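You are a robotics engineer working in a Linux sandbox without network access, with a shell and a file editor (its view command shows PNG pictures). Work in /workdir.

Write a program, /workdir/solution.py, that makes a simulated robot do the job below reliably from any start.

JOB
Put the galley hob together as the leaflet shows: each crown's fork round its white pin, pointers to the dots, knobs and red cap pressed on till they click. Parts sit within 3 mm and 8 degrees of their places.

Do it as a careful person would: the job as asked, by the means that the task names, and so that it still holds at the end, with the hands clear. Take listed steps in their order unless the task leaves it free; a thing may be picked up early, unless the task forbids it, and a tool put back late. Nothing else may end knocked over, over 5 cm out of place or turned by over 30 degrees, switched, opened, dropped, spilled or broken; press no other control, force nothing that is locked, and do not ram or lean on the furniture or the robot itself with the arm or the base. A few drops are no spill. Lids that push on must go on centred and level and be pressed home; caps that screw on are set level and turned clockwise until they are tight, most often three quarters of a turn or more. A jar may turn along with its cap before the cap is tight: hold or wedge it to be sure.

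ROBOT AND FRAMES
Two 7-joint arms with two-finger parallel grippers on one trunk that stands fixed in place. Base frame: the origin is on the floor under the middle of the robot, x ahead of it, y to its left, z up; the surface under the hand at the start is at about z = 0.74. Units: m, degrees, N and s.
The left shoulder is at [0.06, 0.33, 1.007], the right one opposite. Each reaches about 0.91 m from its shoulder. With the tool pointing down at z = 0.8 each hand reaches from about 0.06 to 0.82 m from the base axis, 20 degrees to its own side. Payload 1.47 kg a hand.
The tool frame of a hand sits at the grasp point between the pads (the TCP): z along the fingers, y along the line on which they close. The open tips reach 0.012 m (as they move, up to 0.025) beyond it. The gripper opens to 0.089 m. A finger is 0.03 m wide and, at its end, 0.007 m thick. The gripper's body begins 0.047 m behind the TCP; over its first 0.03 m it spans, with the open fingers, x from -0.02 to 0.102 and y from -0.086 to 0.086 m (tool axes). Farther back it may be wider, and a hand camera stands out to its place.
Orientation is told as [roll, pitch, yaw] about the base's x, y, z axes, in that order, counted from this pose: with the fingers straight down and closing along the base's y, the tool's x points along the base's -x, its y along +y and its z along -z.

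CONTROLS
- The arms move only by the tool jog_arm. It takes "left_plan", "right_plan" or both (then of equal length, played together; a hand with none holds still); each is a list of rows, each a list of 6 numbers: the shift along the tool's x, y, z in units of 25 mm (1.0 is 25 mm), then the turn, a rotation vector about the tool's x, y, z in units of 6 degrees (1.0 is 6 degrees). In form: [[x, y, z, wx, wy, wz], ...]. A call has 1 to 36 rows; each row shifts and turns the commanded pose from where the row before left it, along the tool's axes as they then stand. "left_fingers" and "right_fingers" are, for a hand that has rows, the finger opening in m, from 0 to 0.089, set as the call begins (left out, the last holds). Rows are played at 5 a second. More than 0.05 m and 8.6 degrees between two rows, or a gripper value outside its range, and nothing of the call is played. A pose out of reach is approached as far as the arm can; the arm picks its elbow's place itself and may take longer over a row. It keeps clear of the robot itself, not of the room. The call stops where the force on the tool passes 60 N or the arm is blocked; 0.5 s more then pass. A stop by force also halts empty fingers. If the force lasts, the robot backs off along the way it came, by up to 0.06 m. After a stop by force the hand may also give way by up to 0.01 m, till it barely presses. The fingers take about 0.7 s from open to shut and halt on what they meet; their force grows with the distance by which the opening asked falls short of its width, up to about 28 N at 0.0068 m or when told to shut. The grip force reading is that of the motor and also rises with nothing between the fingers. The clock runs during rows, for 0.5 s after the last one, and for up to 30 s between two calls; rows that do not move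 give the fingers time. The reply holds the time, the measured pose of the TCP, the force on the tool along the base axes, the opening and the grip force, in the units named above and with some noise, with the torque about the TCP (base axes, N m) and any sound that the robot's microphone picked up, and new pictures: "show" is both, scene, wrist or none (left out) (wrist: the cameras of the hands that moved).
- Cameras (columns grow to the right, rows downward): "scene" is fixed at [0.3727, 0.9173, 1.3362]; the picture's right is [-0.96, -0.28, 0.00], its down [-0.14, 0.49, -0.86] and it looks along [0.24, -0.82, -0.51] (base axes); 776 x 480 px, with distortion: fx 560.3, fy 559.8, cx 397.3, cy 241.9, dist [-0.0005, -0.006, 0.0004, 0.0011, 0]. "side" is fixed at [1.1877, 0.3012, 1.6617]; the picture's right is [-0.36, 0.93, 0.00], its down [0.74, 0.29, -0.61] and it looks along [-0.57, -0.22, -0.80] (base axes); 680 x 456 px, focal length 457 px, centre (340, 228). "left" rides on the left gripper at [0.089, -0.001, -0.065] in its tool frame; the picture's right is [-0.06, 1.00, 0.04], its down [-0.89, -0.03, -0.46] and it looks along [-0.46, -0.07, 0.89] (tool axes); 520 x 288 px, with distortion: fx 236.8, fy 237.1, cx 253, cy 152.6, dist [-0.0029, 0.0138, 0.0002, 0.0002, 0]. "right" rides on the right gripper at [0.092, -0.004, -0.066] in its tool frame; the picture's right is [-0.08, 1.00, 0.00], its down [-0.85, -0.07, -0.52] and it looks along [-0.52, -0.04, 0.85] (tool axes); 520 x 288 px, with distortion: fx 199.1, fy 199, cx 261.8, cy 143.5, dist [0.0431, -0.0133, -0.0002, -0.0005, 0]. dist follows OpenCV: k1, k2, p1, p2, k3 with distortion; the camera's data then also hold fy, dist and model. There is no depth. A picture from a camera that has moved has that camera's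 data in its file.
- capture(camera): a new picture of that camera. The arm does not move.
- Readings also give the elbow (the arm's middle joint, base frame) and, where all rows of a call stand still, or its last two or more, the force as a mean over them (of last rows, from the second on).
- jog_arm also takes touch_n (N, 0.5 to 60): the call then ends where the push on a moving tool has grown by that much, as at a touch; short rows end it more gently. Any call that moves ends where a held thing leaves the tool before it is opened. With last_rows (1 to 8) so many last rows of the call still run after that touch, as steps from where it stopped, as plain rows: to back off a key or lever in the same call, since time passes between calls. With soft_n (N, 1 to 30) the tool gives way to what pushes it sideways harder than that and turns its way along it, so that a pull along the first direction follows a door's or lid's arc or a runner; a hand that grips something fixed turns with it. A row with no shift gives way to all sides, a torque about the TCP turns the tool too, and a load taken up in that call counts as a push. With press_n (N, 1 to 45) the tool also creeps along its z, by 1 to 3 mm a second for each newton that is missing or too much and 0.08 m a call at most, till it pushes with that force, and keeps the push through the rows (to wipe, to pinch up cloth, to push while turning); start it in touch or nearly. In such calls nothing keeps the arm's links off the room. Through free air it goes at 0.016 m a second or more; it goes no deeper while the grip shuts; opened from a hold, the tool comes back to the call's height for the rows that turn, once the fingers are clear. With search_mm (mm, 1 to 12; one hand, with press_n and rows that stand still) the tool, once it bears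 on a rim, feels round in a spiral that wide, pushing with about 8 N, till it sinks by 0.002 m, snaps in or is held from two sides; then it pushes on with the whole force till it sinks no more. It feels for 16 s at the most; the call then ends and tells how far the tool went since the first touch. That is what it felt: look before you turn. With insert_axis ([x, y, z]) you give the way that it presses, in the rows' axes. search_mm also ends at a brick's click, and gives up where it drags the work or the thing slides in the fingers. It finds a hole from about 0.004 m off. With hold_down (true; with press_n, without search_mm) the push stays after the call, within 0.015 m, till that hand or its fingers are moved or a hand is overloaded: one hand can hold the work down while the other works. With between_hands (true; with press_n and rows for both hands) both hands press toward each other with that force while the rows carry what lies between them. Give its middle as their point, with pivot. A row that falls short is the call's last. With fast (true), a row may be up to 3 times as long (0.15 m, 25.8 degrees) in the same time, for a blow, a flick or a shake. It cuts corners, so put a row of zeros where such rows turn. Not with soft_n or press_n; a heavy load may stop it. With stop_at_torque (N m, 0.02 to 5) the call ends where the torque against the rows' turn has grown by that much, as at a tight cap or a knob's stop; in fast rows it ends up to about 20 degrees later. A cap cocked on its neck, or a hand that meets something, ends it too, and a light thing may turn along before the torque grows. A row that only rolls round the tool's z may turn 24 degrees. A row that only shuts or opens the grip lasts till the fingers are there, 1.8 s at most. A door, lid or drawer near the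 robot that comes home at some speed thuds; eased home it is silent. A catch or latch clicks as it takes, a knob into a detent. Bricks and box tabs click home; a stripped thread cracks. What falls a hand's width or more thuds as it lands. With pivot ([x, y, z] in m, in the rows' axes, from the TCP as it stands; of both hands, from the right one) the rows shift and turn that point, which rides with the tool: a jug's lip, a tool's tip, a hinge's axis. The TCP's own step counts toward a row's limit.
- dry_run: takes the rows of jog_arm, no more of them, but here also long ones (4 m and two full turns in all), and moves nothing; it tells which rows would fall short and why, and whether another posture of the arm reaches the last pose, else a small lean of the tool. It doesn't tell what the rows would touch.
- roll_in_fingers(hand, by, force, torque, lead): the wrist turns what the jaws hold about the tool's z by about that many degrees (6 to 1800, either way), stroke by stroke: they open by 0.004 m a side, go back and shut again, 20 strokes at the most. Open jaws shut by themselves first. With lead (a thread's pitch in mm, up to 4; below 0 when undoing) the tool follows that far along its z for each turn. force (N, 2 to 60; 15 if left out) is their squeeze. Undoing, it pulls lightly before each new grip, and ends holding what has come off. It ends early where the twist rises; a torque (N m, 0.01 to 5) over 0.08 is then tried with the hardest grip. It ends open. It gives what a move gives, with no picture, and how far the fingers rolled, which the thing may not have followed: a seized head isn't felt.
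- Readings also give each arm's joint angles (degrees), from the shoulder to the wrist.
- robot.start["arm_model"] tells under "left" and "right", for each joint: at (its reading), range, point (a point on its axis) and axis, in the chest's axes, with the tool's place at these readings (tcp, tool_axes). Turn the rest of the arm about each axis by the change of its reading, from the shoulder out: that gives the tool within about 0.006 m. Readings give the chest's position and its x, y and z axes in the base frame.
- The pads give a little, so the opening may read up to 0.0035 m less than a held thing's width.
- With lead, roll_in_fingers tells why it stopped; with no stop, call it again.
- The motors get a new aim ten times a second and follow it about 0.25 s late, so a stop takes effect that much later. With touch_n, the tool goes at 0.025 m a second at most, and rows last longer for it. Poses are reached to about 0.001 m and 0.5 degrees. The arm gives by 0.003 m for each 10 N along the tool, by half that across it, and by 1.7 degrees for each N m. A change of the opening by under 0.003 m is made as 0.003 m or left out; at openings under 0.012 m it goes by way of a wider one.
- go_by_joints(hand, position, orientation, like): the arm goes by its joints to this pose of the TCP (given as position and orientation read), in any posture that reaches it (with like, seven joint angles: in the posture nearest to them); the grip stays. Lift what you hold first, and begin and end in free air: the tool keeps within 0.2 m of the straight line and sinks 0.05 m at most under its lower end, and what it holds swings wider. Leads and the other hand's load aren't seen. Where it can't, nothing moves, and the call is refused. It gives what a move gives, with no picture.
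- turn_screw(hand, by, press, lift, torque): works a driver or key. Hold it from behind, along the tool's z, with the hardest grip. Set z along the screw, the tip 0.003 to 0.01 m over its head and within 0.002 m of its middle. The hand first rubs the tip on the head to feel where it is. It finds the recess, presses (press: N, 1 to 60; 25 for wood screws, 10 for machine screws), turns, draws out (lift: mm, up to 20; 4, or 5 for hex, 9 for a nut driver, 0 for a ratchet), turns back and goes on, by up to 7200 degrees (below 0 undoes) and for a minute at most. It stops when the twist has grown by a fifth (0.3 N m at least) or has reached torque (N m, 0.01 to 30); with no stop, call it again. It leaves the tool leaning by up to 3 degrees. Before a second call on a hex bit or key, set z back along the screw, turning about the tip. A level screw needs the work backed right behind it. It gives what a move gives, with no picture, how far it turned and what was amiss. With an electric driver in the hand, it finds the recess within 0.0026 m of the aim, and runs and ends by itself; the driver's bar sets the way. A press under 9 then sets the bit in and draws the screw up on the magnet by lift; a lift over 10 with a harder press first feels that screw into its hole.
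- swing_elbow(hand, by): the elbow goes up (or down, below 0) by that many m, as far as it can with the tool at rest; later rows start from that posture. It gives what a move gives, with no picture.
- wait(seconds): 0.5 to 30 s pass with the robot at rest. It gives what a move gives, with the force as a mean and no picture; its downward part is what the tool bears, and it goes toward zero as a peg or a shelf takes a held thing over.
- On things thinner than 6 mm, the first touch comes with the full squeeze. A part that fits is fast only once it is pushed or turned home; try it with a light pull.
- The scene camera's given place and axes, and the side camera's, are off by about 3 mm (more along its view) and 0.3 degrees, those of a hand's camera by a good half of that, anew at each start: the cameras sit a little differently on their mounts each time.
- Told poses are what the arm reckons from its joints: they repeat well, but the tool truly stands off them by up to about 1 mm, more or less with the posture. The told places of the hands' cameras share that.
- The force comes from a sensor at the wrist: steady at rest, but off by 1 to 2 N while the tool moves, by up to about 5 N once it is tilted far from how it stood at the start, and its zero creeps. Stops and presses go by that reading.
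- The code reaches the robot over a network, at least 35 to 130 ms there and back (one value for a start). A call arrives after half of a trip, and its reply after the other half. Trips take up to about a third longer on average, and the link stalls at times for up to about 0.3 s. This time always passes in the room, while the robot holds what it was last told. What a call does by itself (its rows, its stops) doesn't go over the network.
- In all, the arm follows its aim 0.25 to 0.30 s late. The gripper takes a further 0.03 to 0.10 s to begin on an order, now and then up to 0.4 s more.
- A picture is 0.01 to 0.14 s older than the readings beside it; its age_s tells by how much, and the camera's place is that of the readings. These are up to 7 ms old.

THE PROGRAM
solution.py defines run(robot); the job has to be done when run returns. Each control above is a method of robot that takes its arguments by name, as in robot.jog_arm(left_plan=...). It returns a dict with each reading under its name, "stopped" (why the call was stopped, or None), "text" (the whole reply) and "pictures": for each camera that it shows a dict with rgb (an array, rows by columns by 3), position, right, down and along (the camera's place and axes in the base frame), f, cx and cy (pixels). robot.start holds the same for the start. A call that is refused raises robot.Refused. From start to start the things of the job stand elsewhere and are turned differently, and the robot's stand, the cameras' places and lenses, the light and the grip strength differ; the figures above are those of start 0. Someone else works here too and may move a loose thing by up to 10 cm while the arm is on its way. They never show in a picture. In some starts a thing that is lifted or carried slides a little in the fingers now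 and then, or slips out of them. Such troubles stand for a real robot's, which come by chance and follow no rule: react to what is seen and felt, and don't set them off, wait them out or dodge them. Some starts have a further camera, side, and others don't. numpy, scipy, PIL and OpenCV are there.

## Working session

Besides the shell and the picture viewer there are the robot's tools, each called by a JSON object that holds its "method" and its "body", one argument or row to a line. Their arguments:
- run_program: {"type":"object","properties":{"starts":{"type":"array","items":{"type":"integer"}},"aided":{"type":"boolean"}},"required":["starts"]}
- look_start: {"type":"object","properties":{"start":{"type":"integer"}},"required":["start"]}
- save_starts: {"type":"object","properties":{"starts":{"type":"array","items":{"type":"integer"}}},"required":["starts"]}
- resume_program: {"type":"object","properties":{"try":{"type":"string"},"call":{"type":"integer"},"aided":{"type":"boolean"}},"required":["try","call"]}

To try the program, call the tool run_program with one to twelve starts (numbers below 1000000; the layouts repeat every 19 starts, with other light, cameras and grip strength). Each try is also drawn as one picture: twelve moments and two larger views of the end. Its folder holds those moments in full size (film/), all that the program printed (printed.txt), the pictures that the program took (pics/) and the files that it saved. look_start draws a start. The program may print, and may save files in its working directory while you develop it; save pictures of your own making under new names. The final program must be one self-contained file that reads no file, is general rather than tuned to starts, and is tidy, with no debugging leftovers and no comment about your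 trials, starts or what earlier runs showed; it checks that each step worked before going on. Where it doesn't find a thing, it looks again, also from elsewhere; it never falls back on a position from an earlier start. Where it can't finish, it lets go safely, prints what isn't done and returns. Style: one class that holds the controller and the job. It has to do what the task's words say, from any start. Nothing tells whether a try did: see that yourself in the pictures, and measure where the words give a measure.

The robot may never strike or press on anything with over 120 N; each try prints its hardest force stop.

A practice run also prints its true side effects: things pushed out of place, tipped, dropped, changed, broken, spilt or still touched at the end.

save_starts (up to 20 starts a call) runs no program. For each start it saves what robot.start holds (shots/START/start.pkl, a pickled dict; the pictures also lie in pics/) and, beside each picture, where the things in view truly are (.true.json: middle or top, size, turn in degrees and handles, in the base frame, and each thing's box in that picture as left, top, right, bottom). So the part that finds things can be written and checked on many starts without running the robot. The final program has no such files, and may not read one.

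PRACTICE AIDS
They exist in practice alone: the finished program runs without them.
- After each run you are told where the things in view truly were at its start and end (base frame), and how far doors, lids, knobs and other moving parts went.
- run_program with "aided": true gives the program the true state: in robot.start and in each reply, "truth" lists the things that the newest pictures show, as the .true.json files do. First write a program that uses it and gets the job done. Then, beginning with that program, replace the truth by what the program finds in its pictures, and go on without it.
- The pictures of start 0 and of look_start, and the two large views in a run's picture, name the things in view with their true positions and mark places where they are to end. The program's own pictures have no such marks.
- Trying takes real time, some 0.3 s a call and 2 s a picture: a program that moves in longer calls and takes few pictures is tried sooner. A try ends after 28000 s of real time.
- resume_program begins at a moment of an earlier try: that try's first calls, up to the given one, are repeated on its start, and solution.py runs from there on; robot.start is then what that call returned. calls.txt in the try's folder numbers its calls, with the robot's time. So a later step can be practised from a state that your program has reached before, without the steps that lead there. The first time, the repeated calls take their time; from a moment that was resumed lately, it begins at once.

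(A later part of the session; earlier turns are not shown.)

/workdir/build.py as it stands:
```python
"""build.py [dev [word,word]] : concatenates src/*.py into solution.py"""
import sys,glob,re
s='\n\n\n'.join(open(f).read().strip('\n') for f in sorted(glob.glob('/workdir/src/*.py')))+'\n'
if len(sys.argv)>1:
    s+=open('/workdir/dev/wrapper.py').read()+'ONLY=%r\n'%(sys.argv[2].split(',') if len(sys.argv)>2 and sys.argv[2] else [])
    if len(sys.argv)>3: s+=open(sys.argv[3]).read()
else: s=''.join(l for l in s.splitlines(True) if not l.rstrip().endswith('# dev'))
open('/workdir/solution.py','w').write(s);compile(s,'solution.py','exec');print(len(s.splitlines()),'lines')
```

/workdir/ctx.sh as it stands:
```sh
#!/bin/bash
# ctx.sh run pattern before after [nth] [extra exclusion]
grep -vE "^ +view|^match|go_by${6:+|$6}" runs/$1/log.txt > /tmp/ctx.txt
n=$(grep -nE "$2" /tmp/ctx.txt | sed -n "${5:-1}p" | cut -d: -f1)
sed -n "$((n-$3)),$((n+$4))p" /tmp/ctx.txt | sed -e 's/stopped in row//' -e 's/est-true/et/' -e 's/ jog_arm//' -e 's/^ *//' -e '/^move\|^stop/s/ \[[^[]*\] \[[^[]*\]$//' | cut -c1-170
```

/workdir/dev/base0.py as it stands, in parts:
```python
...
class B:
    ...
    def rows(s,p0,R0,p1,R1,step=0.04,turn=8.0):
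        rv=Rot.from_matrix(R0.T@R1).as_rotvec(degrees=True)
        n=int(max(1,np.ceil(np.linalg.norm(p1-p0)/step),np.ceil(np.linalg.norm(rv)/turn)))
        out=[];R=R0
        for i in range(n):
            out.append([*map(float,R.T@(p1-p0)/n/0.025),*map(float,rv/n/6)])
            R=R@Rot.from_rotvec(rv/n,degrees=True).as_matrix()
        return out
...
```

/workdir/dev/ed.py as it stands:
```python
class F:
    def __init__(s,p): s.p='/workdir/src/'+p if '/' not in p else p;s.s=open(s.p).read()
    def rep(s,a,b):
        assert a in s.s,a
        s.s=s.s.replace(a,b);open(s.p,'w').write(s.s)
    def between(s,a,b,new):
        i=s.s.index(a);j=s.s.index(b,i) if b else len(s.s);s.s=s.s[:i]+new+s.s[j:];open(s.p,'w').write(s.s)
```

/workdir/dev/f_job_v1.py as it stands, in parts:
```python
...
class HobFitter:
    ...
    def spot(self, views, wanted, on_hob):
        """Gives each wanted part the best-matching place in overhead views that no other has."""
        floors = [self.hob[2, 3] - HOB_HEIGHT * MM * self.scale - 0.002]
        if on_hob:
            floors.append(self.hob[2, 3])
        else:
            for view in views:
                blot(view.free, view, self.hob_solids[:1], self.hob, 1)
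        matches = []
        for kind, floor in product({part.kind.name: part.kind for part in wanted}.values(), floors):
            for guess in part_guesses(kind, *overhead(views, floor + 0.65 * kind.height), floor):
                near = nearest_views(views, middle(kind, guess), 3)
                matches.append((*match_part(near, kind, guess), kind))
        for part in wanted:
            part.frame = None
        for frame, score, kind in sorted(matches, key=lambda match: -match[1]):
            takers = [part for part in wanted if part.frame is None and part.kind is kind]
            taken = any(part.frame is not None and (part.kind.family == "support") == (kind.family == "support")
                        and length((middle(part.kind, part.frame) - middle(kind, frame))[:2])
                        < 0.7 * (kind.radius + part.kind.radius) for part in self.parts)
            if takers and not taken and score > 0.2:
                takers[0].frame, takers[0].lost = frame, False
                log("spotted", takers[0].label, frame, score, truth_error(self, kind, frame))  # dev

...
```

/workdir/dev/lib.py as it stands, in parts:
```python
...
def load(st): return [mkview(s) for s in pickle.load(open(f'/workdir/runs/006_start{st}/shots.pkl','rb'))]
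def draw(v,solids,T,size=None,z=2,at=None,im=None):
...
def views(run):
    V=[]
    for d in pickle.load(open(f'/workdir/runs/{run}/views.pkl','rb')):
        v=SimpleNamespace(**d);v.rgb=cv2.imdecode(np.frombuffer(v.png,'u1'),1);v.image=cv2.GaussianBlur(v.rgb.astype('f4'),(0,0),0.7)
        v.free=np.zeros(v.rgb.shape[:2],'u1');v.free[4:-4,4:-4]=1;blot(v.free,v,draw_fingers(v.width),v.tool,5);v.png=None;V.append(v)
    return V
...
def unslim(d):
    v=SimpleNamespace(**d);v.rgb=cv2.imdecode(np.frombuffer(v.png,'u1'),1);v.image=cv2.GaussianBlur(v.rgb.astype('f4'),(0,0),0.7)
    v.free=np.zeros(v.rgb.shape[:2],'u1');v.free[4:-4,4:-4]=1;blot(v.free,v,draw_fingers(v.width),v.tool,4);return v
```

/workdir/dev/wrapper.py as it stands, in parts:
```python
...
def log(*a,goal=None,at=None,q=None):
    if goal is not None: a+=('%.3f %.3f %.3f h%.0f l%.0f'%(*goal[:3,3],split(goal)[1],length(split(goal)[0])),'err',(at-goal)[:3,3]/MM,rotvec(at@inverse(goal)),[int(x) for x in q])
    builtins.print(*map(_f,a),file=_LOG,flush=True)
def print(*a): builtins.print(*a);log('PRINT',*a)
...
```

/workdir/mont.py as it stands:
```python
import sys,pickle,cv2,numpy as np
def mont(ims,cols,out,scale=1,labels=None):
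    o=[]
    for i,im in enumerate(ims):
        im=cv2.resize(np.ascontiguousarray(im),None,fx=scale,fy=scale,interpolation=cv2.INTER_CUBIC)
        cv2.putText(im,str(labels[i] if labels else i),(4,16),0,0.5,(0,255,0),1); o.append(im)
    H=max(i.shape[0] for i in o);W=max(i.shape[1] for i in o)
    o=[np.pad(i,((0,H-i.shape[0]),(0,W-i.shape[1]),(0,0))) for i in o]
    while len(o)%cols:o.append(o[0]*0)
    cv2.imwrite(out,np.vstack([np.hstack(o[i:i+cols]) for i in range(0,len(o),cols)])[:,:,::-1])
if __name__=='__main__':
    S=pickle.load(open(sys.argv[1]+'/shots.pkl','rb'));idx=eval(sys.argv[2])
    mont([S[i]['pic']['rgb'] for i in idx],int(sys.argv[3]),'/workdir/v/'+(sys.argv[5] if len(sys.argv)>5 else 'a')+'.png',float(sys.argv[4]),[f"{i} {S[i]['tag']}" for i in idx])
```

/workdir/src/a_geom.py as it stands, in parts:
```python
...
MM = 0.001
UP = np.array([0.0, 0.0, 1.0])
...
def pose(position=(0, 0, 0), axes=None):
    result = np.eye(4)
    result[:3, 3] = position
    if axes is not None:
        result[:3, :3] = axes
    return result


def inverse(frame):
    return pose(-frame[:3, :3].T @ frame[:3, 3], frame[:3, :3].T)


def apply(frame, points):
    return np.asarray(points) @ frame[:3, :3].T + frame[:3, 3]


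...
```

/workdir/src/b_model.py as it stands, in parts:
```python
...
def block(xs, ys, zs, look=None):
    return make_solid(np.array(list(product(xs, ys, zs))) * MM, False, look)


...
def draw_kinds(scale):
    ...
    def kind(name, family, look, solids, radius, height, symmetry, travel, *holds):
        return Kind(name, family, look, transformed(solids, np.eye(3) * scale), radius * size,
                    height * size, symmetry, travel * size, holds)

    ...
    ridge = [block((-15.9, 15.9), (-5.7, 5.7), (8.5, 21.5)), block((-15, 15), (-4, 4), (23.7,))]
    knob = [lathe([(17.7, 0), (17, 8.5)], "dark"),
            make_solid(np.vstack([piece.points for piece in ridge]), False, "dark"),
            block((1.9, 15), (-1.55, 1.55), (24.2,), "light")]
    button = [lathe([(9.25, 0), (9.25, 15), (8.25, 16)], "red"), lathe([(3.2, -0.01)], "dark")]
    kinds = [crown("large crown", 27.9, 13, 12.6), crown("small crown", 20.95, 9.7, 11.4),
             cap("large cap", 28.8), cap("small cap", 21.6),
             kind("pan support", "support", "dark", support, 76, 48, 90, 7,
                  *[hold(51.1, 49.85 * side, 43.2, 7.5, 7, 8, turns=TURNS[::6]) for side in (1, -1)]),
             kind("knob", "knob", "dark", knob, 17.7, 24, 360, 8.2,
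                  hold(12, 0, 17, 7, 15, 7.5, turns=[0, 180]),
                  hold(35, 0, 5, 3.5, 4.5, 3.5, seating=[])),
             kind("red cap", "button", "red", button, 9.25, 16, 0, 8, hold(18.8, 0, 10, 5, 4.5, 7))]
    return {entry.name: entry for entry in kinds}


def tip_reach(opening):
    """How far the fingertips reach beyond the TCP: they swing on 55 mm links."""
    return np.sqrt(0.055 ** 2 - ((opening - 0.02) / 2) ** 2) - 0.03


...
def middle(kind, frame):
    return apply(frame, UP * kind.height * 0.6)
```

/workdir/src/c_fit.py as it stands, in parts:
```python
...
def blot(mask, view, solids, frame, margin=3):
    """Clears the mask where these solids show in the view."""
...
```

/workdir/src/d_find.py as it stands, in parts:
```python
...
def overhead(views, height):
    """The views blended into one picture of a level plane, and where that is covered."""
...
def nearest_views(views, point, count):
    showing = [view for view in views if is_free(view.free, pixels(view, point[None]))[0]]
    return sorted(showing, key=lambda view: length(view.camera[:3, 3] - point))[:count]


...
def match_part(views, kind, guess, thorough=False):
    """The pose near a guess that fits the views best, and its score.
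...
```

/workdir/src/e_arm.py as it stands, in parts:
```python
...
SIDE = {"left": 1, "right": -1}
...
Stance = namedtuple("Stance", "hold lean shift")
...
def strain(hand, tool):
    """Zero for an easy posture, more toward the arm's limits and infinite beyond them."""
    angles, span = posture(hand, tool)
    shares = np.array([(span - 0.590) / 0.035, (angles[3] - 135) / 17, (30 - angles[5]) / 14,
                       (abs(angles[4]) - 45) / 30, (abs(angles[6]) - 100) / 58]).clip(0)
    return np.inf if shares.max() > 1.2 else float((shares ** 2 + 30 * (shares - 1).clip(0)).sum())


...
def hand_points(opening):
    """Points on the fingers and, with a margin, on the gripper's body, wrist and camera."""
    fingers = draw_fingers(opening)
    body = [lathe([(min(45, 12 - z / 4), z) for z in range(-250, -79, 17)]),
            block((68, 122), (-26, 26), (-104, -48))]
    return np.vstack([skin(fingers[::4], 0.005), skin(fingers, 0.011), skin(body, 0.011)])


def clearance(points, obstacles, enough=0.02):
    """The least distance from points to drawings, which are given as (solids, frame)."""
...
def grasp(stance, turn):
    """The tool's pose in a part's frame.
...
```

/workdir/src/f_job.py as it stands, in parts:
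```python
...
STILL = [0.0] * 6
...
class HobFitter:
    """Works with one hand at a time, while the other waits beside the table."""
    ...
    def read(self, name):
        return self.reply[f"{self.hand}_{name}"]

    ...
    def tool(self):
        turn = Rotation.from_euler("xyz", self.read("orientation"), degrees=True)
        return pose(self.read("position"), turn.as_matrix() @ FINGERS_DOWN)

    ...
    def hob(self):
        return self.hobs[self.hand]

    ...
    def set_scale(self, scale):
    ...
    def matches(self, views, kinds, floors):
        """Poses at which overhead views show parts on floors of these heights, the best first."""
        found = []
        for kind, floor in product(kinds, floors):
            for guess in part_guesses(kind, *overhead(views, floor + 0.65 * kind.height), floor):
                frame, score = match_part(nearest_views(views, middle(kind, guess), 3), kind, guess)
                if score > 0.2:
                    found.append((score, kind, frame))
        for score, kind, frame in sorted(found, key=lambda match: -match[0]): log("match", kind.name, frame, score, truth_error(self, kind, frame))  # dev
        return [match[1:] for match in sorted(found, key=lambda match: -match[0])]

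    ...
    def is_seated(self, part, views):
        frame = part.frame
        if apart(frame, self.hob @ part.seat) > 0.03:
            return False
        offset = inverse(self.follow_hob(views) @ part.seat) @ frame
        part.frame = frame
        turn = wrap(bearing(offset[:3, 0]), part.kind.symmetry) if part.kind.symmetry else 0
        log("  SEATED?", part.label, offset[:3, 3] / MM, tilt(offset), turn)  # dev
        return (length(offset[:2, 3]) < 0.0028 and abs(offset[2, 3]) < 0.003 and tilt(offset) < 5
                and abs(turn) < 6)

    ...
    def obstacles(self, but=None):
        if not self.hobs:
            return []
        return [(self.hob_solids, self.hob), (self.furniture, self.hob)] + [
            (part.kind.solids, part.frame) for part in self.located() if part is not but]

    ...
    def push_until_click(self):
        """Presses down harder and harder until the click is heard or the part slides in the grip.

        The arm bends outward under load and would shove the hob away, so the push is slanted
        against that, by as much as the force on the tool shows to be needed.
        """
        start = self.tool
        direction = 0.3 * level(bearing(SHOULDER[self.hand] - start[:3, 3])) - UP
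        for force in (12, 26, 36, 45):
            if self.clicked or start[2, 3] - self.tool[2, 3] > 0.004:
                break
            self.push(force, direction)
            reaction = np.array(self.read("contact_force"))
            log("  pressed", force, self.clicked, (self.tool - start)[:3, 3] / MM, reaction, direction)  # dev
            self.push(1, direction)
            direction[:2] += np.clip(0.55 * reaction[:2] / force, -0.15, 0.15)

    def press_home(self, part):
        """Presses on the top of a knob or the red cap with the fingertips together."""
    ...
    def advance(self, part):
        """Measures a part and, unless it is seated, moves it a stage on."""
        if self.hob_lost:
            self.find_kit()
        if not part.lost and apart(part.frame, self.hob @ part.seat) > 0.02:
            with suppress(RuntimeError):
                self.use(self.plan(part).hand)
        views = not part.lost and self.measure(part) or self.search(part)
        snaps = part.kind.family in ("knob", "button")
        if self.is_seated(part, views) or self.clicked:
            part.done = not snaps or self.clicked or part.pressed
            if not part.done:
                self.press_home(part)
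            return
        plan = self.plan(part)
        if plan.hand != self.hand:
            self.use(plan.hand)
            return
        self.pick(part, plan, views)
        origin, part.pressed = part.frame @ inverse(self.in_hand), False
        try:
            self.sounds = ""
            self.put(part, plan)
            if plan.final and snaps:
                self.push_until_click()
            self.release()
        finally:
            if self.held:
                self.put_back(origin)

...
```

```bash
cd /workdir; cat >> dev/lib.py <<'EOF'
def jobat(v):
    j=HobFitter(SimpleNamespace(start={}));j.hand=v.hand;j.hobs=dict.fromkeys(SIDE,v.hob);j.set_scale(v.scale)
    for p in j.parts:p.frame=v.frames[p.label]
    return j
def rawviews(run): return [SimpleNamespace(**d) for d in pickle.load(open(f'/workdir/runs/{run}/views.pkl','rb'))]
EOF
cat > /tmp/s2.py <<'EOF'
exec(open('/workdir/dev/lib.py').read())
for run in ('012_start11','012_start13'):
    v=rawviews(run)[-1];j=jobat(v);p=j.parts[5];print(run,v.scale,[(inverse(j.hob@q.seat)@q.frame)[:3,3]/MM for q in j.parts[2:4]])
    for h in p.kind.holds:
      for turn in (0,90):
        s=Stance(h,0,None);T=j.hob@p.seat@grasp(s,turn);o=round(h.width+.016,3);P=apply(T,hand_points(o)+UP*(tip_reach(h.width)-tip_reach(o)))
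        print(turn,strain('right',T),np.array([clearance(P,[ob])/MM for ob in j.obstacles(p)][:7]))
EOF
python3 /tmp/s2.py; grep -h "SEATED.*cap \|measured.* cap " runs/012_start1[13]/log.txt | cut -c1-130;  ./ctx.sh 012_start7 "passed its limit" 8 3 1 "  move|press_n': 1}"; echo; ./ctx.sh 012_start16 "PRINT small" 8 3 1 "  move"; echo; grep -c "^match" runs/012_start17/log.txt; grep "match red\|measured red" runs/012_start17/log.txt | cut -c1-120
```

```text
012_start11 0.9724546895813647 [array([ 1.15, -0.97, -0.28]), array([0.51, 0.59, 2.23])]
0 inf [16.78 20.   20.   11.72 20.    0.19 20.  ]
90 0.23606166241518317 [14.59 20.   20.   11.73 20.    0.2  20.  ]
0 inf [16.78 20.   20.   11.72 20.    0.2  20.  ]
90 inf [20.   20.   20.   11.72 20.    0.19 20.  ]
012_start13 0.939024414854633 [array([-0.03, -0.4 ,  1.26]), array([ 1.21, -1.1 ,  2.74])]
0 inf [15.73 20.   20.    9.38 20.   -0.4  20.  ]
90 0.42491402133935824 [14.18 20.   20.    9.39 20.   -0.39 20.  ]
0 inf [15.73 20.   20.    9.38 20.   -0.4  20.  ]
90 inf [20.   20.   20.    9.38 20.   -0.4  20.  ]
  measured large cap right <0.6558 -0.3538 0.7404 b95.0 t0.0> 0.86 est-true [-0.16 0.24 -0.20] tilt 0/0
  measured large cap left <0.6183 -0.0440 0.7815 b80.6 t0.0> 0.85 est-true [0.27 0.01 -0.11] tilt 0/0
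  measured large cap left <0.7314 0.1052 0.7989 b49.7 t0.0> 0.83 est-true [0.39 0.18 0.25] tilt 0/0
  SEATED? large cap [0.95 -0.80 -0.67] 0.04 0
  measured small cap left <0.5836 0.4037 0.7408 b54.4 t0.0> 0.84 est-true [-0.41 -0.27 0.18] tilt 0/0
  measured small cap left <0.7414 -0.0838 0.8015 b92.5 t0.0> 0.85 est-true [0.40 0.18 2.85] tilt 0/0
  SEATED? small cap [0.46 0.76 1.93] 0.04 0
  measured large cap right <0.5096 -0.3395 0.7453 b124.3 t0.0> 0.75 est-true [-0.36 0.47 -1.56] tilt 0/0
  measured large cap left <0.5903 -0.0594 0.7914 b66.9 t0.0> 0.83 est-true [0.26 -0.37 -0.45] tilt 0/0
  measured large cap left <0.7171 0.1728 0.8079 b77.0 t0.0> 0.78 est-true [0.09 -0.17 0.08] tilt 0/0
  SEATED? large cap [-0.30 0.03 -0.74] 0.13 0
  measured small cap left <0.6069 0.5073 0.7465 b72.8 t0.0> 0.78 est-true [-0.13 -0.67 -0.36] tilt 0/0
  measured small cap left <0.7101 -0.0118 0.8094 b83.7 t0.0> 0.77 est-true [0.11 0.16 1.53] tilt 0/0
  SEATED? small cap [1.14 -0.66 0.63] 0.12 0
stop [0.40 0.10 0.50] 0.573 -0.145 0.812 h-179 l8 err [0.71 1.00 19.7]
touched [0.71 1.00 11.7] [0.40 0.10 0.50] et [-1.91 -0.32 -10.0] yaw -0.1 tilt 0/1
call 241 722.4 {'press_n': 8, 'search_mm': 3}  8 (right hand): it sank and bears again, or is held from two sides {'the right tool went since the first touch': [-0.0023, 
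searched [-1.69 0.80 2.57] [0.60 0.20 1.00] et [0.09 -0.32 -2.02] yaw 0.9 tilt 0/1
call 243 726.9 {'press_n': 12}  
pressed 12 False [-0.10 0.00 -0.30] [-0.70 -1.20 12.6] [-0.28 -0.10 -1.00]
call 245 731.3 {'press_n': 26}  
pressed 26 False [0.40 -0.20 -2.60] [-1.30 -1.00 28.1] [-0.31 -0.16 -1.00]
call 247 735.9 {'press_n': 36}  8 (right hand): the force on the tool passed its limit at 60 N (the readings are from after the stop) {'heard': 'snap'}
pressed 36 True [-1.00 -0.50 -4.00] [-0.80 -1.70 3.70] [-0.34 -0.18 -1.00]
measured right knob right <0.5738 -0.1454 0.7823 b0.9 t0.0> 0.86 et [-0.15 0.56 -0.32] yaw -0.1 tilt 0/0
hob [-1.06 -0.22 -0.14] -0.09 0.95 0.90 hob-true [-0.79 0.30] -0.2

hob [0.01 0.23 -0.15] -0.05 0.93 0.88 hob-true [0.45 0.05] -0.4
SEATED? large crown [-0.10 0.62 -0.03] 0.12 0.14
plan small crown left [195 0 None 0] False <-0.0864 -0.0460 0.0000 b105.0 t0.0> 3.54
measured small crown left <0.6070 0.2837 0.7471 b-157.8 t0.0> 0.76 et [0.22 -0.29 0.95] yaw -0.8 tilt 0/0
plan small crown left [195 0 None 0] False <-0.0864 -0.0460 0.0000 b105.0 t0.0> 3.54
last look [0.18 0.26 -0.10] 0.73
joint et [0.23 -0.18 0.69] yaw -0.6 tilt 1/0
gripped -39.4 [0.00 0.10 0.00]
PRINT small crown: the fingers did not close on it
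measured small crown left <0.5492 0.3452 0.7468 b-157.3 t0.0> 0.76 et [0.42 0.20 0.62] yaw -0.3 tilt 0/0
plan small crown left [195 0 None 0] False <-0.0864 -0.0460 0.0000 b105.0 t0.0> 3.54
last look [-0.05 -0.03 -0.05] 0.72

39
match red cap <0.6876 -0.3172 0.7521 b-95.9 t0.0> 0.86 est-true [0.61 -0.23 -0.36] tilt 0/0
  measured red cap right <0.6865 -0.3182 0.7526 b-137.4 t0.0> 0.90 est-true [0.52 -0.22 0.16] tilt 0/0
  measured red cap right <0.5933 0.0727 0.8006 b-178.5 t0.0> 0.93 est-true [0.33 -0.27 0.14] tilt 0/0
```

```bash
cd /workdir && grep -n "calibrated\|view 1[12]$\|view 2[34]$\|view 3[56]$" runs/012_start17/log.txt | cut -c1-120; grep "plan\|measured" runs/012_start17/log.txt | cut -c1-125 | sed -e 's/est-true/et/' -e 's/<[^>]*>//' | uniq | head -30; for s in 7 9 11 31 13 15 16 17 18 10; do echo -n "$s: "; grep -c searched runs/012_start$s/log.txt; done | tr '\n' ' '
```

```text
28:     view 11
30:     view 12
40:calibrated left [1.03 0.68 4.32 0.10 -0.01 -0.08 -0.67 1.77 -1.53 0.22 -0.04 0.04 0.04] [1.07]
53:calibrated right [1.41 0.58 5.24 0.11 -0.10 -0.10 -0.81 -1.15 -1.00 -3.83 0.04 -0.09 0.27] [1.07 1.07]
82:     view 23
84:     view 24
150:     view 35
152:     view 36
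  plan large crown left [150 0 None 0] True  1.56
  measured large crown left  0.69 et [-0.09 -0.28 0.04] yaw 2.0 tilt 15/16
  plan large crown left [150 0 None 0] True  1.64
  measured large crown left  0.72 et [-0.03 0.30 0.67] yaw 0.2 tilt 0/0
  plan small crown left [90 8 None 1] False  5.01
  measured small crown left  0.72 et [0.16 0.25 0.15] yaw 0.5 tilt 0/0
  plan small crown left [90 8 None 1] False  5.18
  plan small crown right [195 16 None 0] True  1.73
  measured small crown right  0.70 et [-0.31 -0.18 1.27] yaw -0.1 tilt 0/0
  plan small crown right [195 16 None 0] True  1.43
  measured small crown right  0.75 et [0.25 -0.51 1.91] yaw 0.3 tilt 0/0
  plan large cap left [15 8 None 0] True  0.62
  measured large cap left  0.09 et [-269.1 209.6 -2.46] tilt 0/0
  measured large cap right  0.06 et [-7.69 100.0 40.7] tilt 0/0
  measured large cap right  0.11 et [68.8 113.2 -4.68] tilt 0/0
  measured large cap right  0.07 et [-257.0 -166.1 -11.6] tilt 0/0
  measured large cap right  0.82 et [0.62 -0.51 0.95] tilt 0/0
  plan large cap right [0 0 None 0] False  3.32
  plan large cap left [180 8 None 0] True  0.62
  measured large cap left  0.74 et [-0.86 -0.31 0.02] tilt 0/0
  plan large cap left [0 8 None 0] True  0.42
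  measured large cap left  0.71 et [-0.04 -0.33 -0.05] tilt 0/0
  plan small cap left [195 24 None 0] True  2.48
  measured small cap left  0.80 et [-0.50 0.26 -0.12] tilt 0/0
  plan small cap left [315 24 None 0] True  2.47
  measured small cap left  0.76 et [-0.25 -0.31 0.51] tilt 0/0
  plan left pan support left [270 0 None 1] True  1.04
  measured left pan support left  0.85 et [-0.62 -0.04 -0.10] yaw -0.3 tilt 0/0
  plan left pan support left [270 0 None 1] True  1.04
  measured left pan support left  0.77 et [-0.24 -0.19 -0.13] yaw -0.4 tilt 0/0
7: 2 9: 0 11: 0 31: 0 13: 1 15: 2 16: 1 17: 1 18: 1 10: 0 
```

```bash
cd /workdir && grep "^match large cap" runs/012_start17/log.txt | cut -c1-110 | head -12; cat > /tmp/s3.py <<'EOF'
exec(open('/workdir/dev/lib.py').read())
V=views('012_start17');j=jobat(V[30])
for v in V[:12]:v.camera=v.told@inverse([w for w in V[22:] if w.hand==v.hand][0].told)@[w for w in V[22:] if w.hand==v.hand][0].camera
pic,cov=overhead(V[:12],j.board_height+0.01)
im=np.ascontiguousarray(pic[60:320,100:760][::-1,::-1].astype('u1'));im=cv2.resize(im,None,fx=1.55,fy=1.55)
k=j.parts[2].kind;T=pose([0.652,-0.275,0.752]);N=nearest_views(V[:12],middle(k,T),3)
row=[draw(v,k.solids,T,size=68,z=3) for v in N]
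W=views('012_start11');i=[n for n,v in enumerate(W) if v.held=='small cap'][-1];jj=jobat(W[i+4]);p=jj.parts[3]
row+=[draw(v,p.kind.solids,jj.hob@p.seat,size=68,z=3,at=middle(p.kind,jj.hob@p.seat)) for v in W[i+1:i+3]]
row=np.hstack(row);w=min(row.shape[1],im.shape[1]);cv2.imwrite('v/a.png',np.vstack([im[:,:w],row[:,:w]])[...,::-1])
EOF
python3 /tmp/s3.py
```

```text
match large cap <0.3797 -0.0635 0.7473 b-2.4 t0.0> 0.87 est-true [-272.3 211.5 -4.60] tilt 0/0
match large cap <0.6517 -0.2747 0.7524 b85.3 t0.0> 0.81 est-true [-0.27 0.33 0.54] tilt 0/0
match large cap <0.3834 0.0776 0.7478 b4.8 t0.0> 0.54 est-true [-268.6 352.6 -4.08] tilt 0/0
match large cap <0.6134 0.4258 0.7389 b-100.9 t30.7> 0.41 est-true [-39.3 696.8 -14.1] tilt 31/0
match large cap <0.7468 -0.8187 0.7514 b130.2 t0.0> 0.35 est-true [94.8 -543.7 -0.47] tilt 0/0
match large cap <0.3853 0.2312 0.7502 b42.9 t0.0> 0.29 est-true [-266.7 506.2 -1.69] tilt 0/0
match large cap <0.6383 -0.1721 0.7962 b18.5 t14.8> 0.45 est-true [-9.78 103.6 44.1] tilt 15/0
match large cap <0.7168 -0.1599 0.7497 b34.7 t10.9> 0.44 est-true [68.1 116.0 -2.36] tilt 11/0
match large cap <0.3964 -0.4440 0.7426 b-147.4 t0.0> 0.28 est-true [-253.6 -169.0 -9.24] tilt 0/0
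match large cap <0.4339 -0.2542 0.7942 b9.8 t14.6> 0.25 est-true [-214.1 21.2 42.1] tilt 15/0
match large cap <0.4664 -0.2702 0.7527 b-28.8 t0.0> 0.24 est-true [-183.6 4.83 0.79] tilt 0/0
match large cap <0.5736 -0.0017 0.7535 b-29.2 t20.0> 0.24 est-true [-74.0 271.9 1.17] tilt 20/0
```

View /workdir/v/a.png

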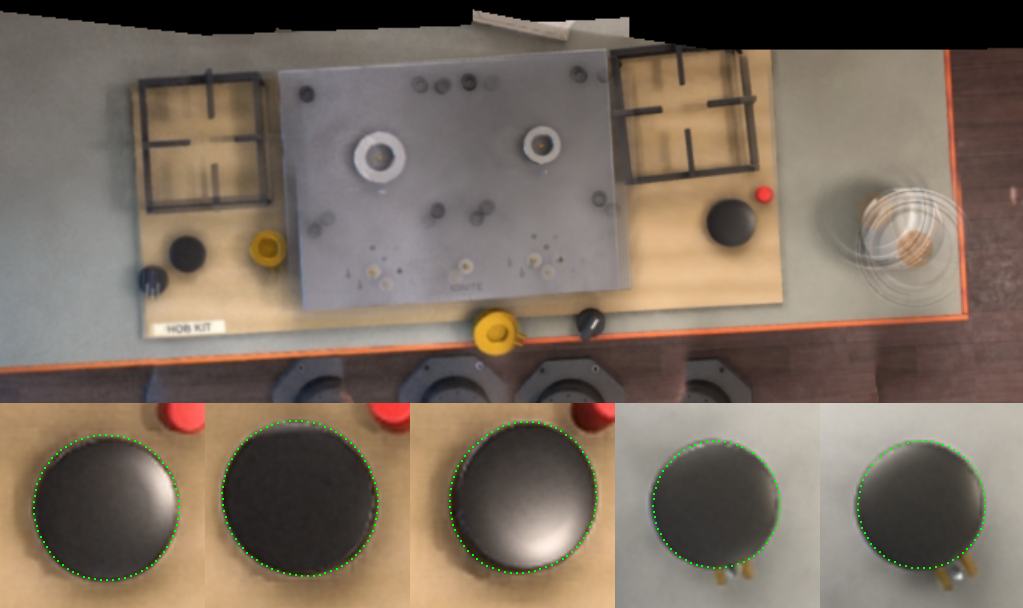

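```bash
cd /workdir && cat > /tmp/s4.py <<'EOF'
exec(open('/workdir/dev/lib.py').read())
ims=[]
for run,i in (('012_start17',2),('012_start17',8),('012_start18',2),('012_start15',8)):
    v=unslim(vars(rawviews(run)[i]));print((inverse(v.tool)@v.told)[:3,2:4].T.round(3).tolist(),v.focal)
    blot(v.free,v,[block((-40,40),(-48,48),(-150,-72))],v.tool,4)
    ims.append(draw(v,[],np.eye(4),z=1))
cv2.imwrite('v/a.png',np.vstack([np.hstack(ims[:2]),np.hstack(ims[2:])])[...,::-1])
EOF
python3 /tmp/s4.py
```

```text
[[-0.492, 0.064, 0.869], [0.085, -0.002, -0.067]] [258.2 258.7]
[[-0.509, -0.01, 0.861], [0.091, -0.001, -0.066]] [219.5 219.3]
[[-0.486, -0.011, 0.874], [0.087, -0.004, -0.069]] [187.  187.2]
[[-0.46, -0.045, 0.887], [0.085, 0.006, -0.07]] [249.4 249.1]
```

View /workdir/v/a.png

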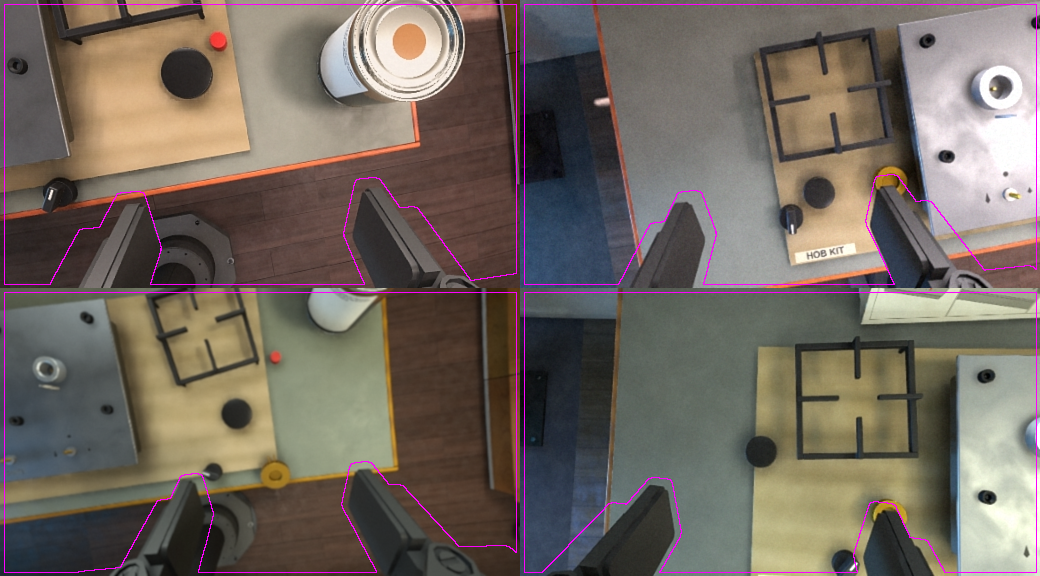

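```bash
cd /workdir && cat > /tmp/e4.py <<'EOF'
exec(open('/workdir/dev/ed.py').read())
f=F('f_job.py')
f.rep('''                frame, score = match_part(nearest_views(views, middle(kind, guess), 3), kind, guess)
                if score > 0.2:
                    found.append((score, kind, frame))''','''                near = nearest_views(views, middle(kind, guess), 3)
                frame, score = match_part(near, kind, guess)
                if score > 0.2:
                    found.append((score * min(len(near) / 2, 1), kind, frame))''')
f.rep('''            if not part.done:
                self.press_home(part)
''','''            part.frame = self.hob @ part.seat
            if not part.done:
                self.press_home(part)
''')
f.rep("abs(offset[2, 3]) < 0.003 and","abs(offset[2, 3]) < 0.004 and")
f.rep("start[2, 3] - self.tool[2, 3] > 0.004","self.held and start[2, 3] - self.tool[2, 3] > 0.002")
m=F('b_model.py');m.rep("43.2, 7.5, 7, 8,","43.2, 7, 7, 7.5,")
EOF
python3 /tmp/e4.py; cat > dev/drop.py <<'EOF'

_jog=HobFitter.jog;_dropped=set();_rng=np.random.default_rng()
def _dropjog(self,rows,opening=None,**k):
    if self.held and k.get('show') and len(rows)>9 and self.held.label not in _dropped:
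        _dropped.add(self.held.label);n=int(_rng.integers(1,len(rows)-4));_jog(self,rows[:n])
        log('DROP',self.held.label,inverse(self.hob)@self.tool@self.in_hand)
        _jog(self,rows[n:n+2],self.grip+0.006);return _jog(self,[STILL],0)
    return _jog(self,rows,opening,**k)
HobFitter.jog=_dropjog
_fit=HobFitter.fit_part
HobFitter.fit_part=lambda self,part:_fit(self,part) or True
TRIES_PER_PART=7
EOF
python3 build.py dev "" dev/drop.py
```

```text
1470 lines
```

{"method": "run_program", "body": {
  "starts": [11,13,0,3,5],
  "aided": true
}}

```text
start 11: the program ran to its end; ended at 1742 s after 565 calls; force stops 0; side effects: hob large knob was dropped, not set down; picture: runs/013_start11/film.png
truly, at the start (base frame, m): large burner crown middle [0.645, -0.247, 0.752], turned -107.0 degrees; large burner cap middle [0.656, -0.354, 0.748], turned 3.0 degrees; pan support middle [0.78, -0.311, 0.764], turned 95.0 degrees; small burner crown middle [0.511, 0.085, 0.746], turned -43.0 degrees; small burner cap middle [0.584, 0.404, 0.748], turned 173.0 degrees; pan support middle [0.797, 0.334, 0.764], turned 122.0 degrees; control knob middle [0.556, -0.441, 0.747], turned 179.0 degrees; control knob middle [0.553, 0.302, 0.752], turned -127.0 degrees; igniter cap middle [0.554, -0.26, 0.749], turned 86.0 degrees; hob pan middle [0.704, 0.009, 0.773], turned -87.0 degrees; hob kit board middle [0.692, 0.008, 0.738], turned -87.0 degrees
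truly, at the end (base frame, m): large burner crown middle [0.725, 0.105, 0.794], turned -87.0 degrees; large burner cap middle [0.731, 0.105, 0.812], turned -91.0 degrees; pan support middle [0.74, -0.085, 0.805], turned 93.0 degrees; small burner crown middle [0.697, -0.034, 0.794], turned -112.0 degrees; small burner cap middle [0.741, -0.084, 0.801], turned 117.0 degrees; pan support middle [0.731, 0.106, 0.805], turned 93.0 degrees; control knob middle [0.623, -0.195, 0.753], turned 21.0 degrees; control knob middle [0.601, 0.098, 0.796], turned -87.0 degrees; igniter cap middle [0.607, 0.003, 0.792], turned -31.0 degrees; light bulb box middle [0.593, 0.586, 0.794], turned 80.0 degrees
large crown: it slipped out of the fingers
small crown: it slipped out of the fingers
small crown: no grasp of it is within reach
small crown: no grasp of it is within reach
small crown: no grasp of it is within reach
small crown: no grasp of it is within reach
small crown: no grasp of it is within reach
small crown: no grasp of it is within reach
large cap: it slipped out of the fingers
small cap: it slipped out of the fingers
left pan support: it slipped out of the fingers
right pan support: it slipped out of the fingers
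left knob: it slipped out of the fingers
right knob: it slipped out of the fingers
right knob: it was not found
right knob: it was not found
right knob: it was not found
right knob: it was not found
right knob: it was not found
right knob: it was not found
red cap: it slipped out of the fingers
Not fitted: small crown, small cap, right knob
calls 565 views 331 clock 1742.0 real 1533 cpu 154

start 13: the program ran to its end; ended at 1058 s after 369 calls; force stops 0; side effects: none; picture: runs/013_start13/film.png
truly, at the start (base frame, m): large burner crown middle [0.596, -0.158, 0.763], turned -113.0 degrees; large burner cap middle [0.51, -0.34, 0.754], turned -25.0 degrees; pan support middle [0.737, -0.218, 0.775], turned -172.0 degrees; small burner crown middle [0.497, 0.378, 0.757], turned -165.0 degrees; small burner cap middle [0.607, 0.508, 0.754], turned 61.0 degrees; pan support middle [0.765, 0.393, 0.775], turned 84.0 degrees; control knob middle [0.488, -0.173, 0.762], turned -39.0 degrees; control knob middle [0.557, 0.382, 0.763], turned -133.0 degrees; igniter cap middle [0.612, -0.364, 0.754], turned 35.0 degrees; hob pan middle [0.682, 0.083, 0.783], turned -93.0 degrees; hob kit board middle [0.67, 0.083, 0.749], turned -93.0 degrees
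truly, at the end (base frame, m): large burner crown middle [0.711, 0.173, 0.803], turned -90.0 degrees; large burner cap middle [0.717, 0.173, 0.815], turned -76.0 degrees; pan support middle [0.707, -0.01, 0.814], turned 177.0 degrees; small burner crown middle [0.703, -0.01, 0.803], turned -92.0 degrees; small burner cap middle [0.708, -0.01, 0.815], turned 48.0 degrees; pan support middle [0.716, 0.173, 0.814], turned 88.0 degrees; control knob middle [0.583, -0.005, 0.806], turned -92.0 degrees; control knob middle [0.591, 0.179, 0.806], turned -92.0 degrees; igniter cap middle [0.587, 0.087, 0.802], turned 106.0 degrees; light bulb box middle [0.683, 0.619, 0.805], turned -16.0 degrees
large crown: it slipped out of the fingers
small crown: it slipped out of the fingers
large cap: it slipped out of the fingers
small cap: it slipped out of the fingers
left pan support: it slipped out of the fingers
right pan support: it slipped out of the fingers
left knob: it slipped out of the fingers
right knob: it slipped out of the fingers
red cap: it slipped out of the fingers
The hob is put together.
calls 369 views 173 clock 1058.4 real 1039 cpu 68

start 0: the program ran to its end; ended at 1484 s after 511 calls; force stops 0; side effects: none; picture: runs/013_start0/film.png
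truly, at the start (base frame, m): large burner crown middle [0.604, -0.418, 0.753], turned 31.0 degrees; large burner cap middle [0.59, -0.337, 0.753], turned -5.0 degrees; pan support middle [0.738, -0.289, 0.769], turned 172.0 degrees; small burner crown middle [0.644, 0.298, 0.757], turned -75.0 degrees; small burner cap middle [0.776, 0.455, 0.753], turned 145.0 degrees; pan support middle [0.791, 0.326, 0.769], turned 74.0 degrees; control knob middle [0.465, -0.304, 0.752], turned -154.0 degrees; control knob middle [0.581, 0.45, 0.757], turned -163.0 degrees; igniter cap middle [0.516, -0.114, 0.754], turned 1.0 degrees; hob pan middle [0.694, 0.029, 0.778], turned -95.0 degrees; hob kit board middle [0.682, 0.03, 0.743], turned -95.0 degrees; light bulb box middle [0.782, -0.568, 0.799], turned 54.0 degrees
truly, at the end (base frame, m): large burner crown middle [0.727, 0.122, 0.799], turned -97.0 degrees; large burner cap middle [0.733, 0.121, 0.811], turned 38.0 degrees; pan support middle [0.716, -0.068, 0.81], turned 175.0 degrees; small burner crown middle [0.711, -0.067, 0.799], turned -95.0 degrees; small burner cap middle [0.714, 0.182, 0.794], turned 32.0 degrees; pan support middle [0.733, 0.122, 0.81], turned 85.0 degrees; control knob middle [0.587, -0.056, 0.801], turned -95.0 degrees; control knob middle [0.604, 0.133, 0.801], turned -96.0 degrees; igniter cap middle [0.595, 0.039, 0.797], turned 24.0 degrees
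large crown: it slipped out of the fingers
small crown: it slipped out of the fingers
large cap: it slipped out of the fingers
small cap: it slipped out of the fingers
small cap: no grasp of it is within reach
small cap: no grasp of it is within reach
small cap: no grasp of it is within reach
small cap: it was not found
small cap: no grasp of it is within reach
small cap: it was not found
left pan support: it slipped out of the fingers
right pan support: it slipped out of the fingers
left knob: it slipped out of the fingers
right knob: it slipped out of the fingers
red cap: it slipped out of the fingers
Not fitted: small cap
calls 511 views 288 clock 1484.3 real 1334 cpu 93

start 3: the program ran to its end; ended at 1379 s after 472 calls; force stops 0; side effects: hob large knob on the floor; picture: runs/013_start3/film.png
truly, at the start (base frame, m): large burner crown middle [0.573, -0.372, 0.761], turned -117.0 degrees; large burner cap middle [0.565, -0.483, 0.757], turned -7.0 degrees; pan support middle [0.724, -0.439, 0.772], turned 173.0 degrees; small burner crown middle [0.636, 0.146, 0.761], turned -77.0 degrees; small burner cap middle [0.625, 0.3, 0.757], turned 114.0 degrees; pan support middle [0.811, 0.218, 0.772], turned -13.0 degrees; control knob middle [0.466, -0.346, 0.759], turned 60.0 degrees; control knob middle [0.58, 0.205, 0.761], turned -137.0 degrees; igniter cap middle [0.476, -0.42, 0.757], turned -116.0 degrees; hob pan middle [0.679, -0.122, 0.781], turned -97.0 degrees; hob kit board middle [0.667, -0.121, 0.747], turned -97.0 degrees
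truly, at the end (base frame, m): large burner crown middle [0.716, -0.034, 0.801], turned -98.0 degrees; large burner cap middle [0.694, -0.107, 0.796], turned -120.0 degrees; pan support middle [0.699, -0.217, 0.812], turned 173.0 degrees; small burner crown middle [0.693, -0.217, 0.801], turned -98.0 degrees; small burner cap middle [0.698, -0.218, 0.813], turned -150.0 degrees; pan support middle [0.721, -0.036, 0.812], turned -97.0 degrees; control knob middle [1.101, 0.709, 0.015], turned -135.0 degrees; control knob middle [0.597, -0.02, 0.803], turned -97.0 degrees; igniter cap middle [0.586, -0.111, 0.8], turned -54.0 degrees
large crown: it slipped out of the fingers
small crown: it slipped out of the fingers
large cap: it slipped out of the fingers
small cap: it slipped out of the fingers
left pan support: it slipped out of the fingers
right pan support: it slipped out of the fingers
left knob: it slipped out of the fingers
right knob: it slipped out of the fingers
right knob: it was not found
right knob: it was not found
right knob: it was not found
right knob: it was not found
right knob: it was not found
right knob: it was not found
red cap: it slipped out of the fingers
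Not fitted: right knob
calls 472 views 283 clock 1378.5 real 1282 cpu 125

start 5: the program ran to its end; ended at 1308 s after 475 calls; force stops 0; side effects: none; picture: runs/013_start5/film.png
truly, at the start (base frame, m): large burner crown middle [0.615, -0.339, 0.757], turned -112.0 degrees; large burner cap middle [0.611, -0.504, 0.753], turned -13.0 degrees; pan support middle [0.754, -0.399, 0.77], turned 91.0 degrees; small burner crown middle [0.518, 0.07, 0.751], turned 41.0 degrees; small burner cap middle [0.588, 0.304, 0.753], turned -123.0 degrees; pan support middle [0.779, 0.2, 0.77], turned 85.0 degrees; control knob middle [0.517, -0.323, 0.758], turned -119.0 degrees; control knob middle [0.576, 0.204, 0.758], turned -132.0 degrees; igniter cap middle [0.495, -0.518, 0.748], turned 176.0 degrees; hob pan middle [0.699, -0.097, 0.78], turned -92.0 degrees; hob kit board middle [0.687, -0.096, 0.742], turned -92.0 degrees
truly, at the end (base frame, m): large burner crown middle [0.61, -0.319, 0.757], turned -109.0 degrees; large burner cap middle [0.737, 0.004, 0.803], turned -5.0 degrees; pan support middle [0.728, -0.199, 0.814], turned 87.0 degrees; small burner crown middle [0.723, -0.199, 0.802], turned -91.0 degrees; small burner cap middle [0.729, -0.199, 0.821], turned -115.0 degrees; pan support middle [0.737, 0.003, 0.814], turned 88.0 degrees; control knob middle [0.591, -0.194, 0.804], turned -95.0 degrees; control knob middle [0.599, 0.009, 0.804], turned -93.0 degrees; igniter cap middle [0.595, -0.092, 0.8], turned -6.0 degrees
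large crown: it slipped out of the fingers
large crown: the fingers met something on the way to it
large crown: the fingers met something on the way to it
large crown: the fingers met something on the way to it
large crown: the fingers met something on the way to it
large crown: the fingers met something on the way to it
large crown: the fingers met something on the way to it
small crown: it slipped out of the fingers
large cap: it slipped out of the fingers
small cap: it slipped out of the fingers
left pan support: it slipped out of the fingers
right pan support: it slipped out of the fingers
left knob: it slipped out of the fingers
right knob: it slipped out of the fingers
red cap: it slipped out of the fingers
Not fitted: large crown, large cap
calls 475 views 230 clock 1308.2 real 1257 cpu 101
```

```bash
cd /workdir
for s in 11 13 0 3 5; do echo == $s; awk '/^DROP/{d=$0;n=0} /measured/{if(d!=""){print d, "->", $0; d=""}}' runs/013_start$s/log.txt | sed -E -e 's/DROP //' -e 's/ b-?[0-9.]+ t[0-9.]+> -> +measured [a-z ]+/> /' -e 's/est-true/et/' -e 's/([0-9]\.[0-9]{3})[0-9]/\1/g' -e 's/ b-?[0-9.]+ t[0-9.]+>/>/' -e 's/pan //' | awk '{if ($NF!="0/0" && $NF!="0/1") print}'; done
```

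```text
== 11
small crown <-0.002 -0.066 0.045> <0.709 -0.045 0.787> 0.75 et [0.21 0.58 0.12] yaw 14.1 tilt 42/42
large cap <-0.078 -0.214 0.026> <0.631 -0.253 0.737> 0.84 et [0.09 0.47 -3.26] tilt 0/180
small cap <0.017 -0.054 0.051> <0.753 0.020 0.780> 0.94 et [0.14 0.41 -1.52] tilt 0/180
left support <0.088 0.259 0.099> <0.775 0.267 0.762> 0.90 et [-0.40 0.29 1.17] yaw -0.4 tilt 15/15
right knob <-0.126 -0.223 0.092> <0.595 0.152 0.754> 0.25 et [-4.07 43.3 -40.4] yaw -176.9 tilt 86/0
red cap <-0.128 -0.120 0.025> <0.582 -0.118 0.781> 0.90 et [0.48 0.08 0.45] tilt 1/0
== 13
small crown <-0.058 0.058 0.032> <0.618 0.137 0.796> 0.70 et [-0.06 0.03 -0.98] yaw -14.7 tilt 42/43
small cap <-0.029 0.221 0.085> <0.673 0.298 0.752> 0.63 et [0.21 0.02 0.60] tilt 3/0
left support <0.037 0.133 0.028> <0.727 0.211 0.785> 0.76 et [-0.16 -0.42 0.65] yaw -0.2 tilt 15/15
right support <0.052 -0.215 0.030> <0.726 -0.125 0.770> 0.85 et [0.47 -0.45 -1.68] yaw -0.3 tilt 17/17
red cap <-0.080 -0.150 0.095> <0.584 -0.060 0.790> 0.93 et [0.15 -0.19 -1.33] tilt 1/0
== 0
small crown <-0.016 0.074 0.038> <0.685 0.103 0.792> 0.62 et [-0.33 0.47 -0.12] yaw -14.3 tilt 42/42
small cap <0.033 0.123 0.089> <0.941 -0.079 0.786> 0.15 et [242.4 -274.4 -15.1] tilt 34/96
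left support <0.047 0.191 0.026> <0.756 0.212 0.766> 0.77 et [0.33 -0.23 -0.02] yaw 0.2 tilt 17/17
right support <0.055 -0.226 0.025> <0.735 -0.181 0.766> 0.83 et [0.26 -0.23 -0.48] yaw -0.3 tilt 17/17
left knob <-0.102 0.116 0.025> <0.603 0.153 0.787> 0.83 et [0.08 -0.50 -0.58] yaw 0.9 tilt 6/6
red cap <-0.112 -0.036 0.037> <0.578 0.010 0.785> 0.90 et [-0.43 -0.12 -0.77] tilt 1/0
== 3
large cap <-0.033 -0.205 0.041> <0.596 -0.340 0.746> 0.81 et [0.18 -0.58 -3.40] tilt 0/180
left support <0.059 0.211 0.101> <0.761 0.068 0.781> 0.83 et [-0.51 0.31 -0.45] yaw -1.2 tilt 25/25
right support <0.044 -0.151 0.027> <0.698 -0.306 0.770> 0.81 et [-0.48 0.06 -0.44] yaw 0.2 tilt 17/17
== 5
large crown <-0.070 -0.227 0.036> <0.615 -0.320 0.745> 0.63 et [0.17 -0.11 0.20] yaw 0.1 tilt 1/0
small crown <-0.091 0.045 0.044> <0.618 -0.048 0.795> 0.67 et [0.35 0.11 0.15] yaw -14.5 tilt 42/43
small cap <-0.113 0.283 0.015> <0.596 0.180 0.742> 0.95 et [-0.38 -0.07 -2.78] tilt 0/180
left support <0.049 0.200 0.023> <0.757 0.110 0.749> 0.24 et [-0.98 -2.35 -16.5] yaw -0.0 tilt 3/17
right support <0.056 -0.241 0.035> <0.744 -0.336 0.768> 0.85 et [0.71 -0.11 0.84] yaw 0.2 tilt 17/17
red cap <-0.141 -0.193 0.042> <0.553 -0.279 0.788> 0.89 et [1.01 0.62 0.19] tilt 1/0
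```

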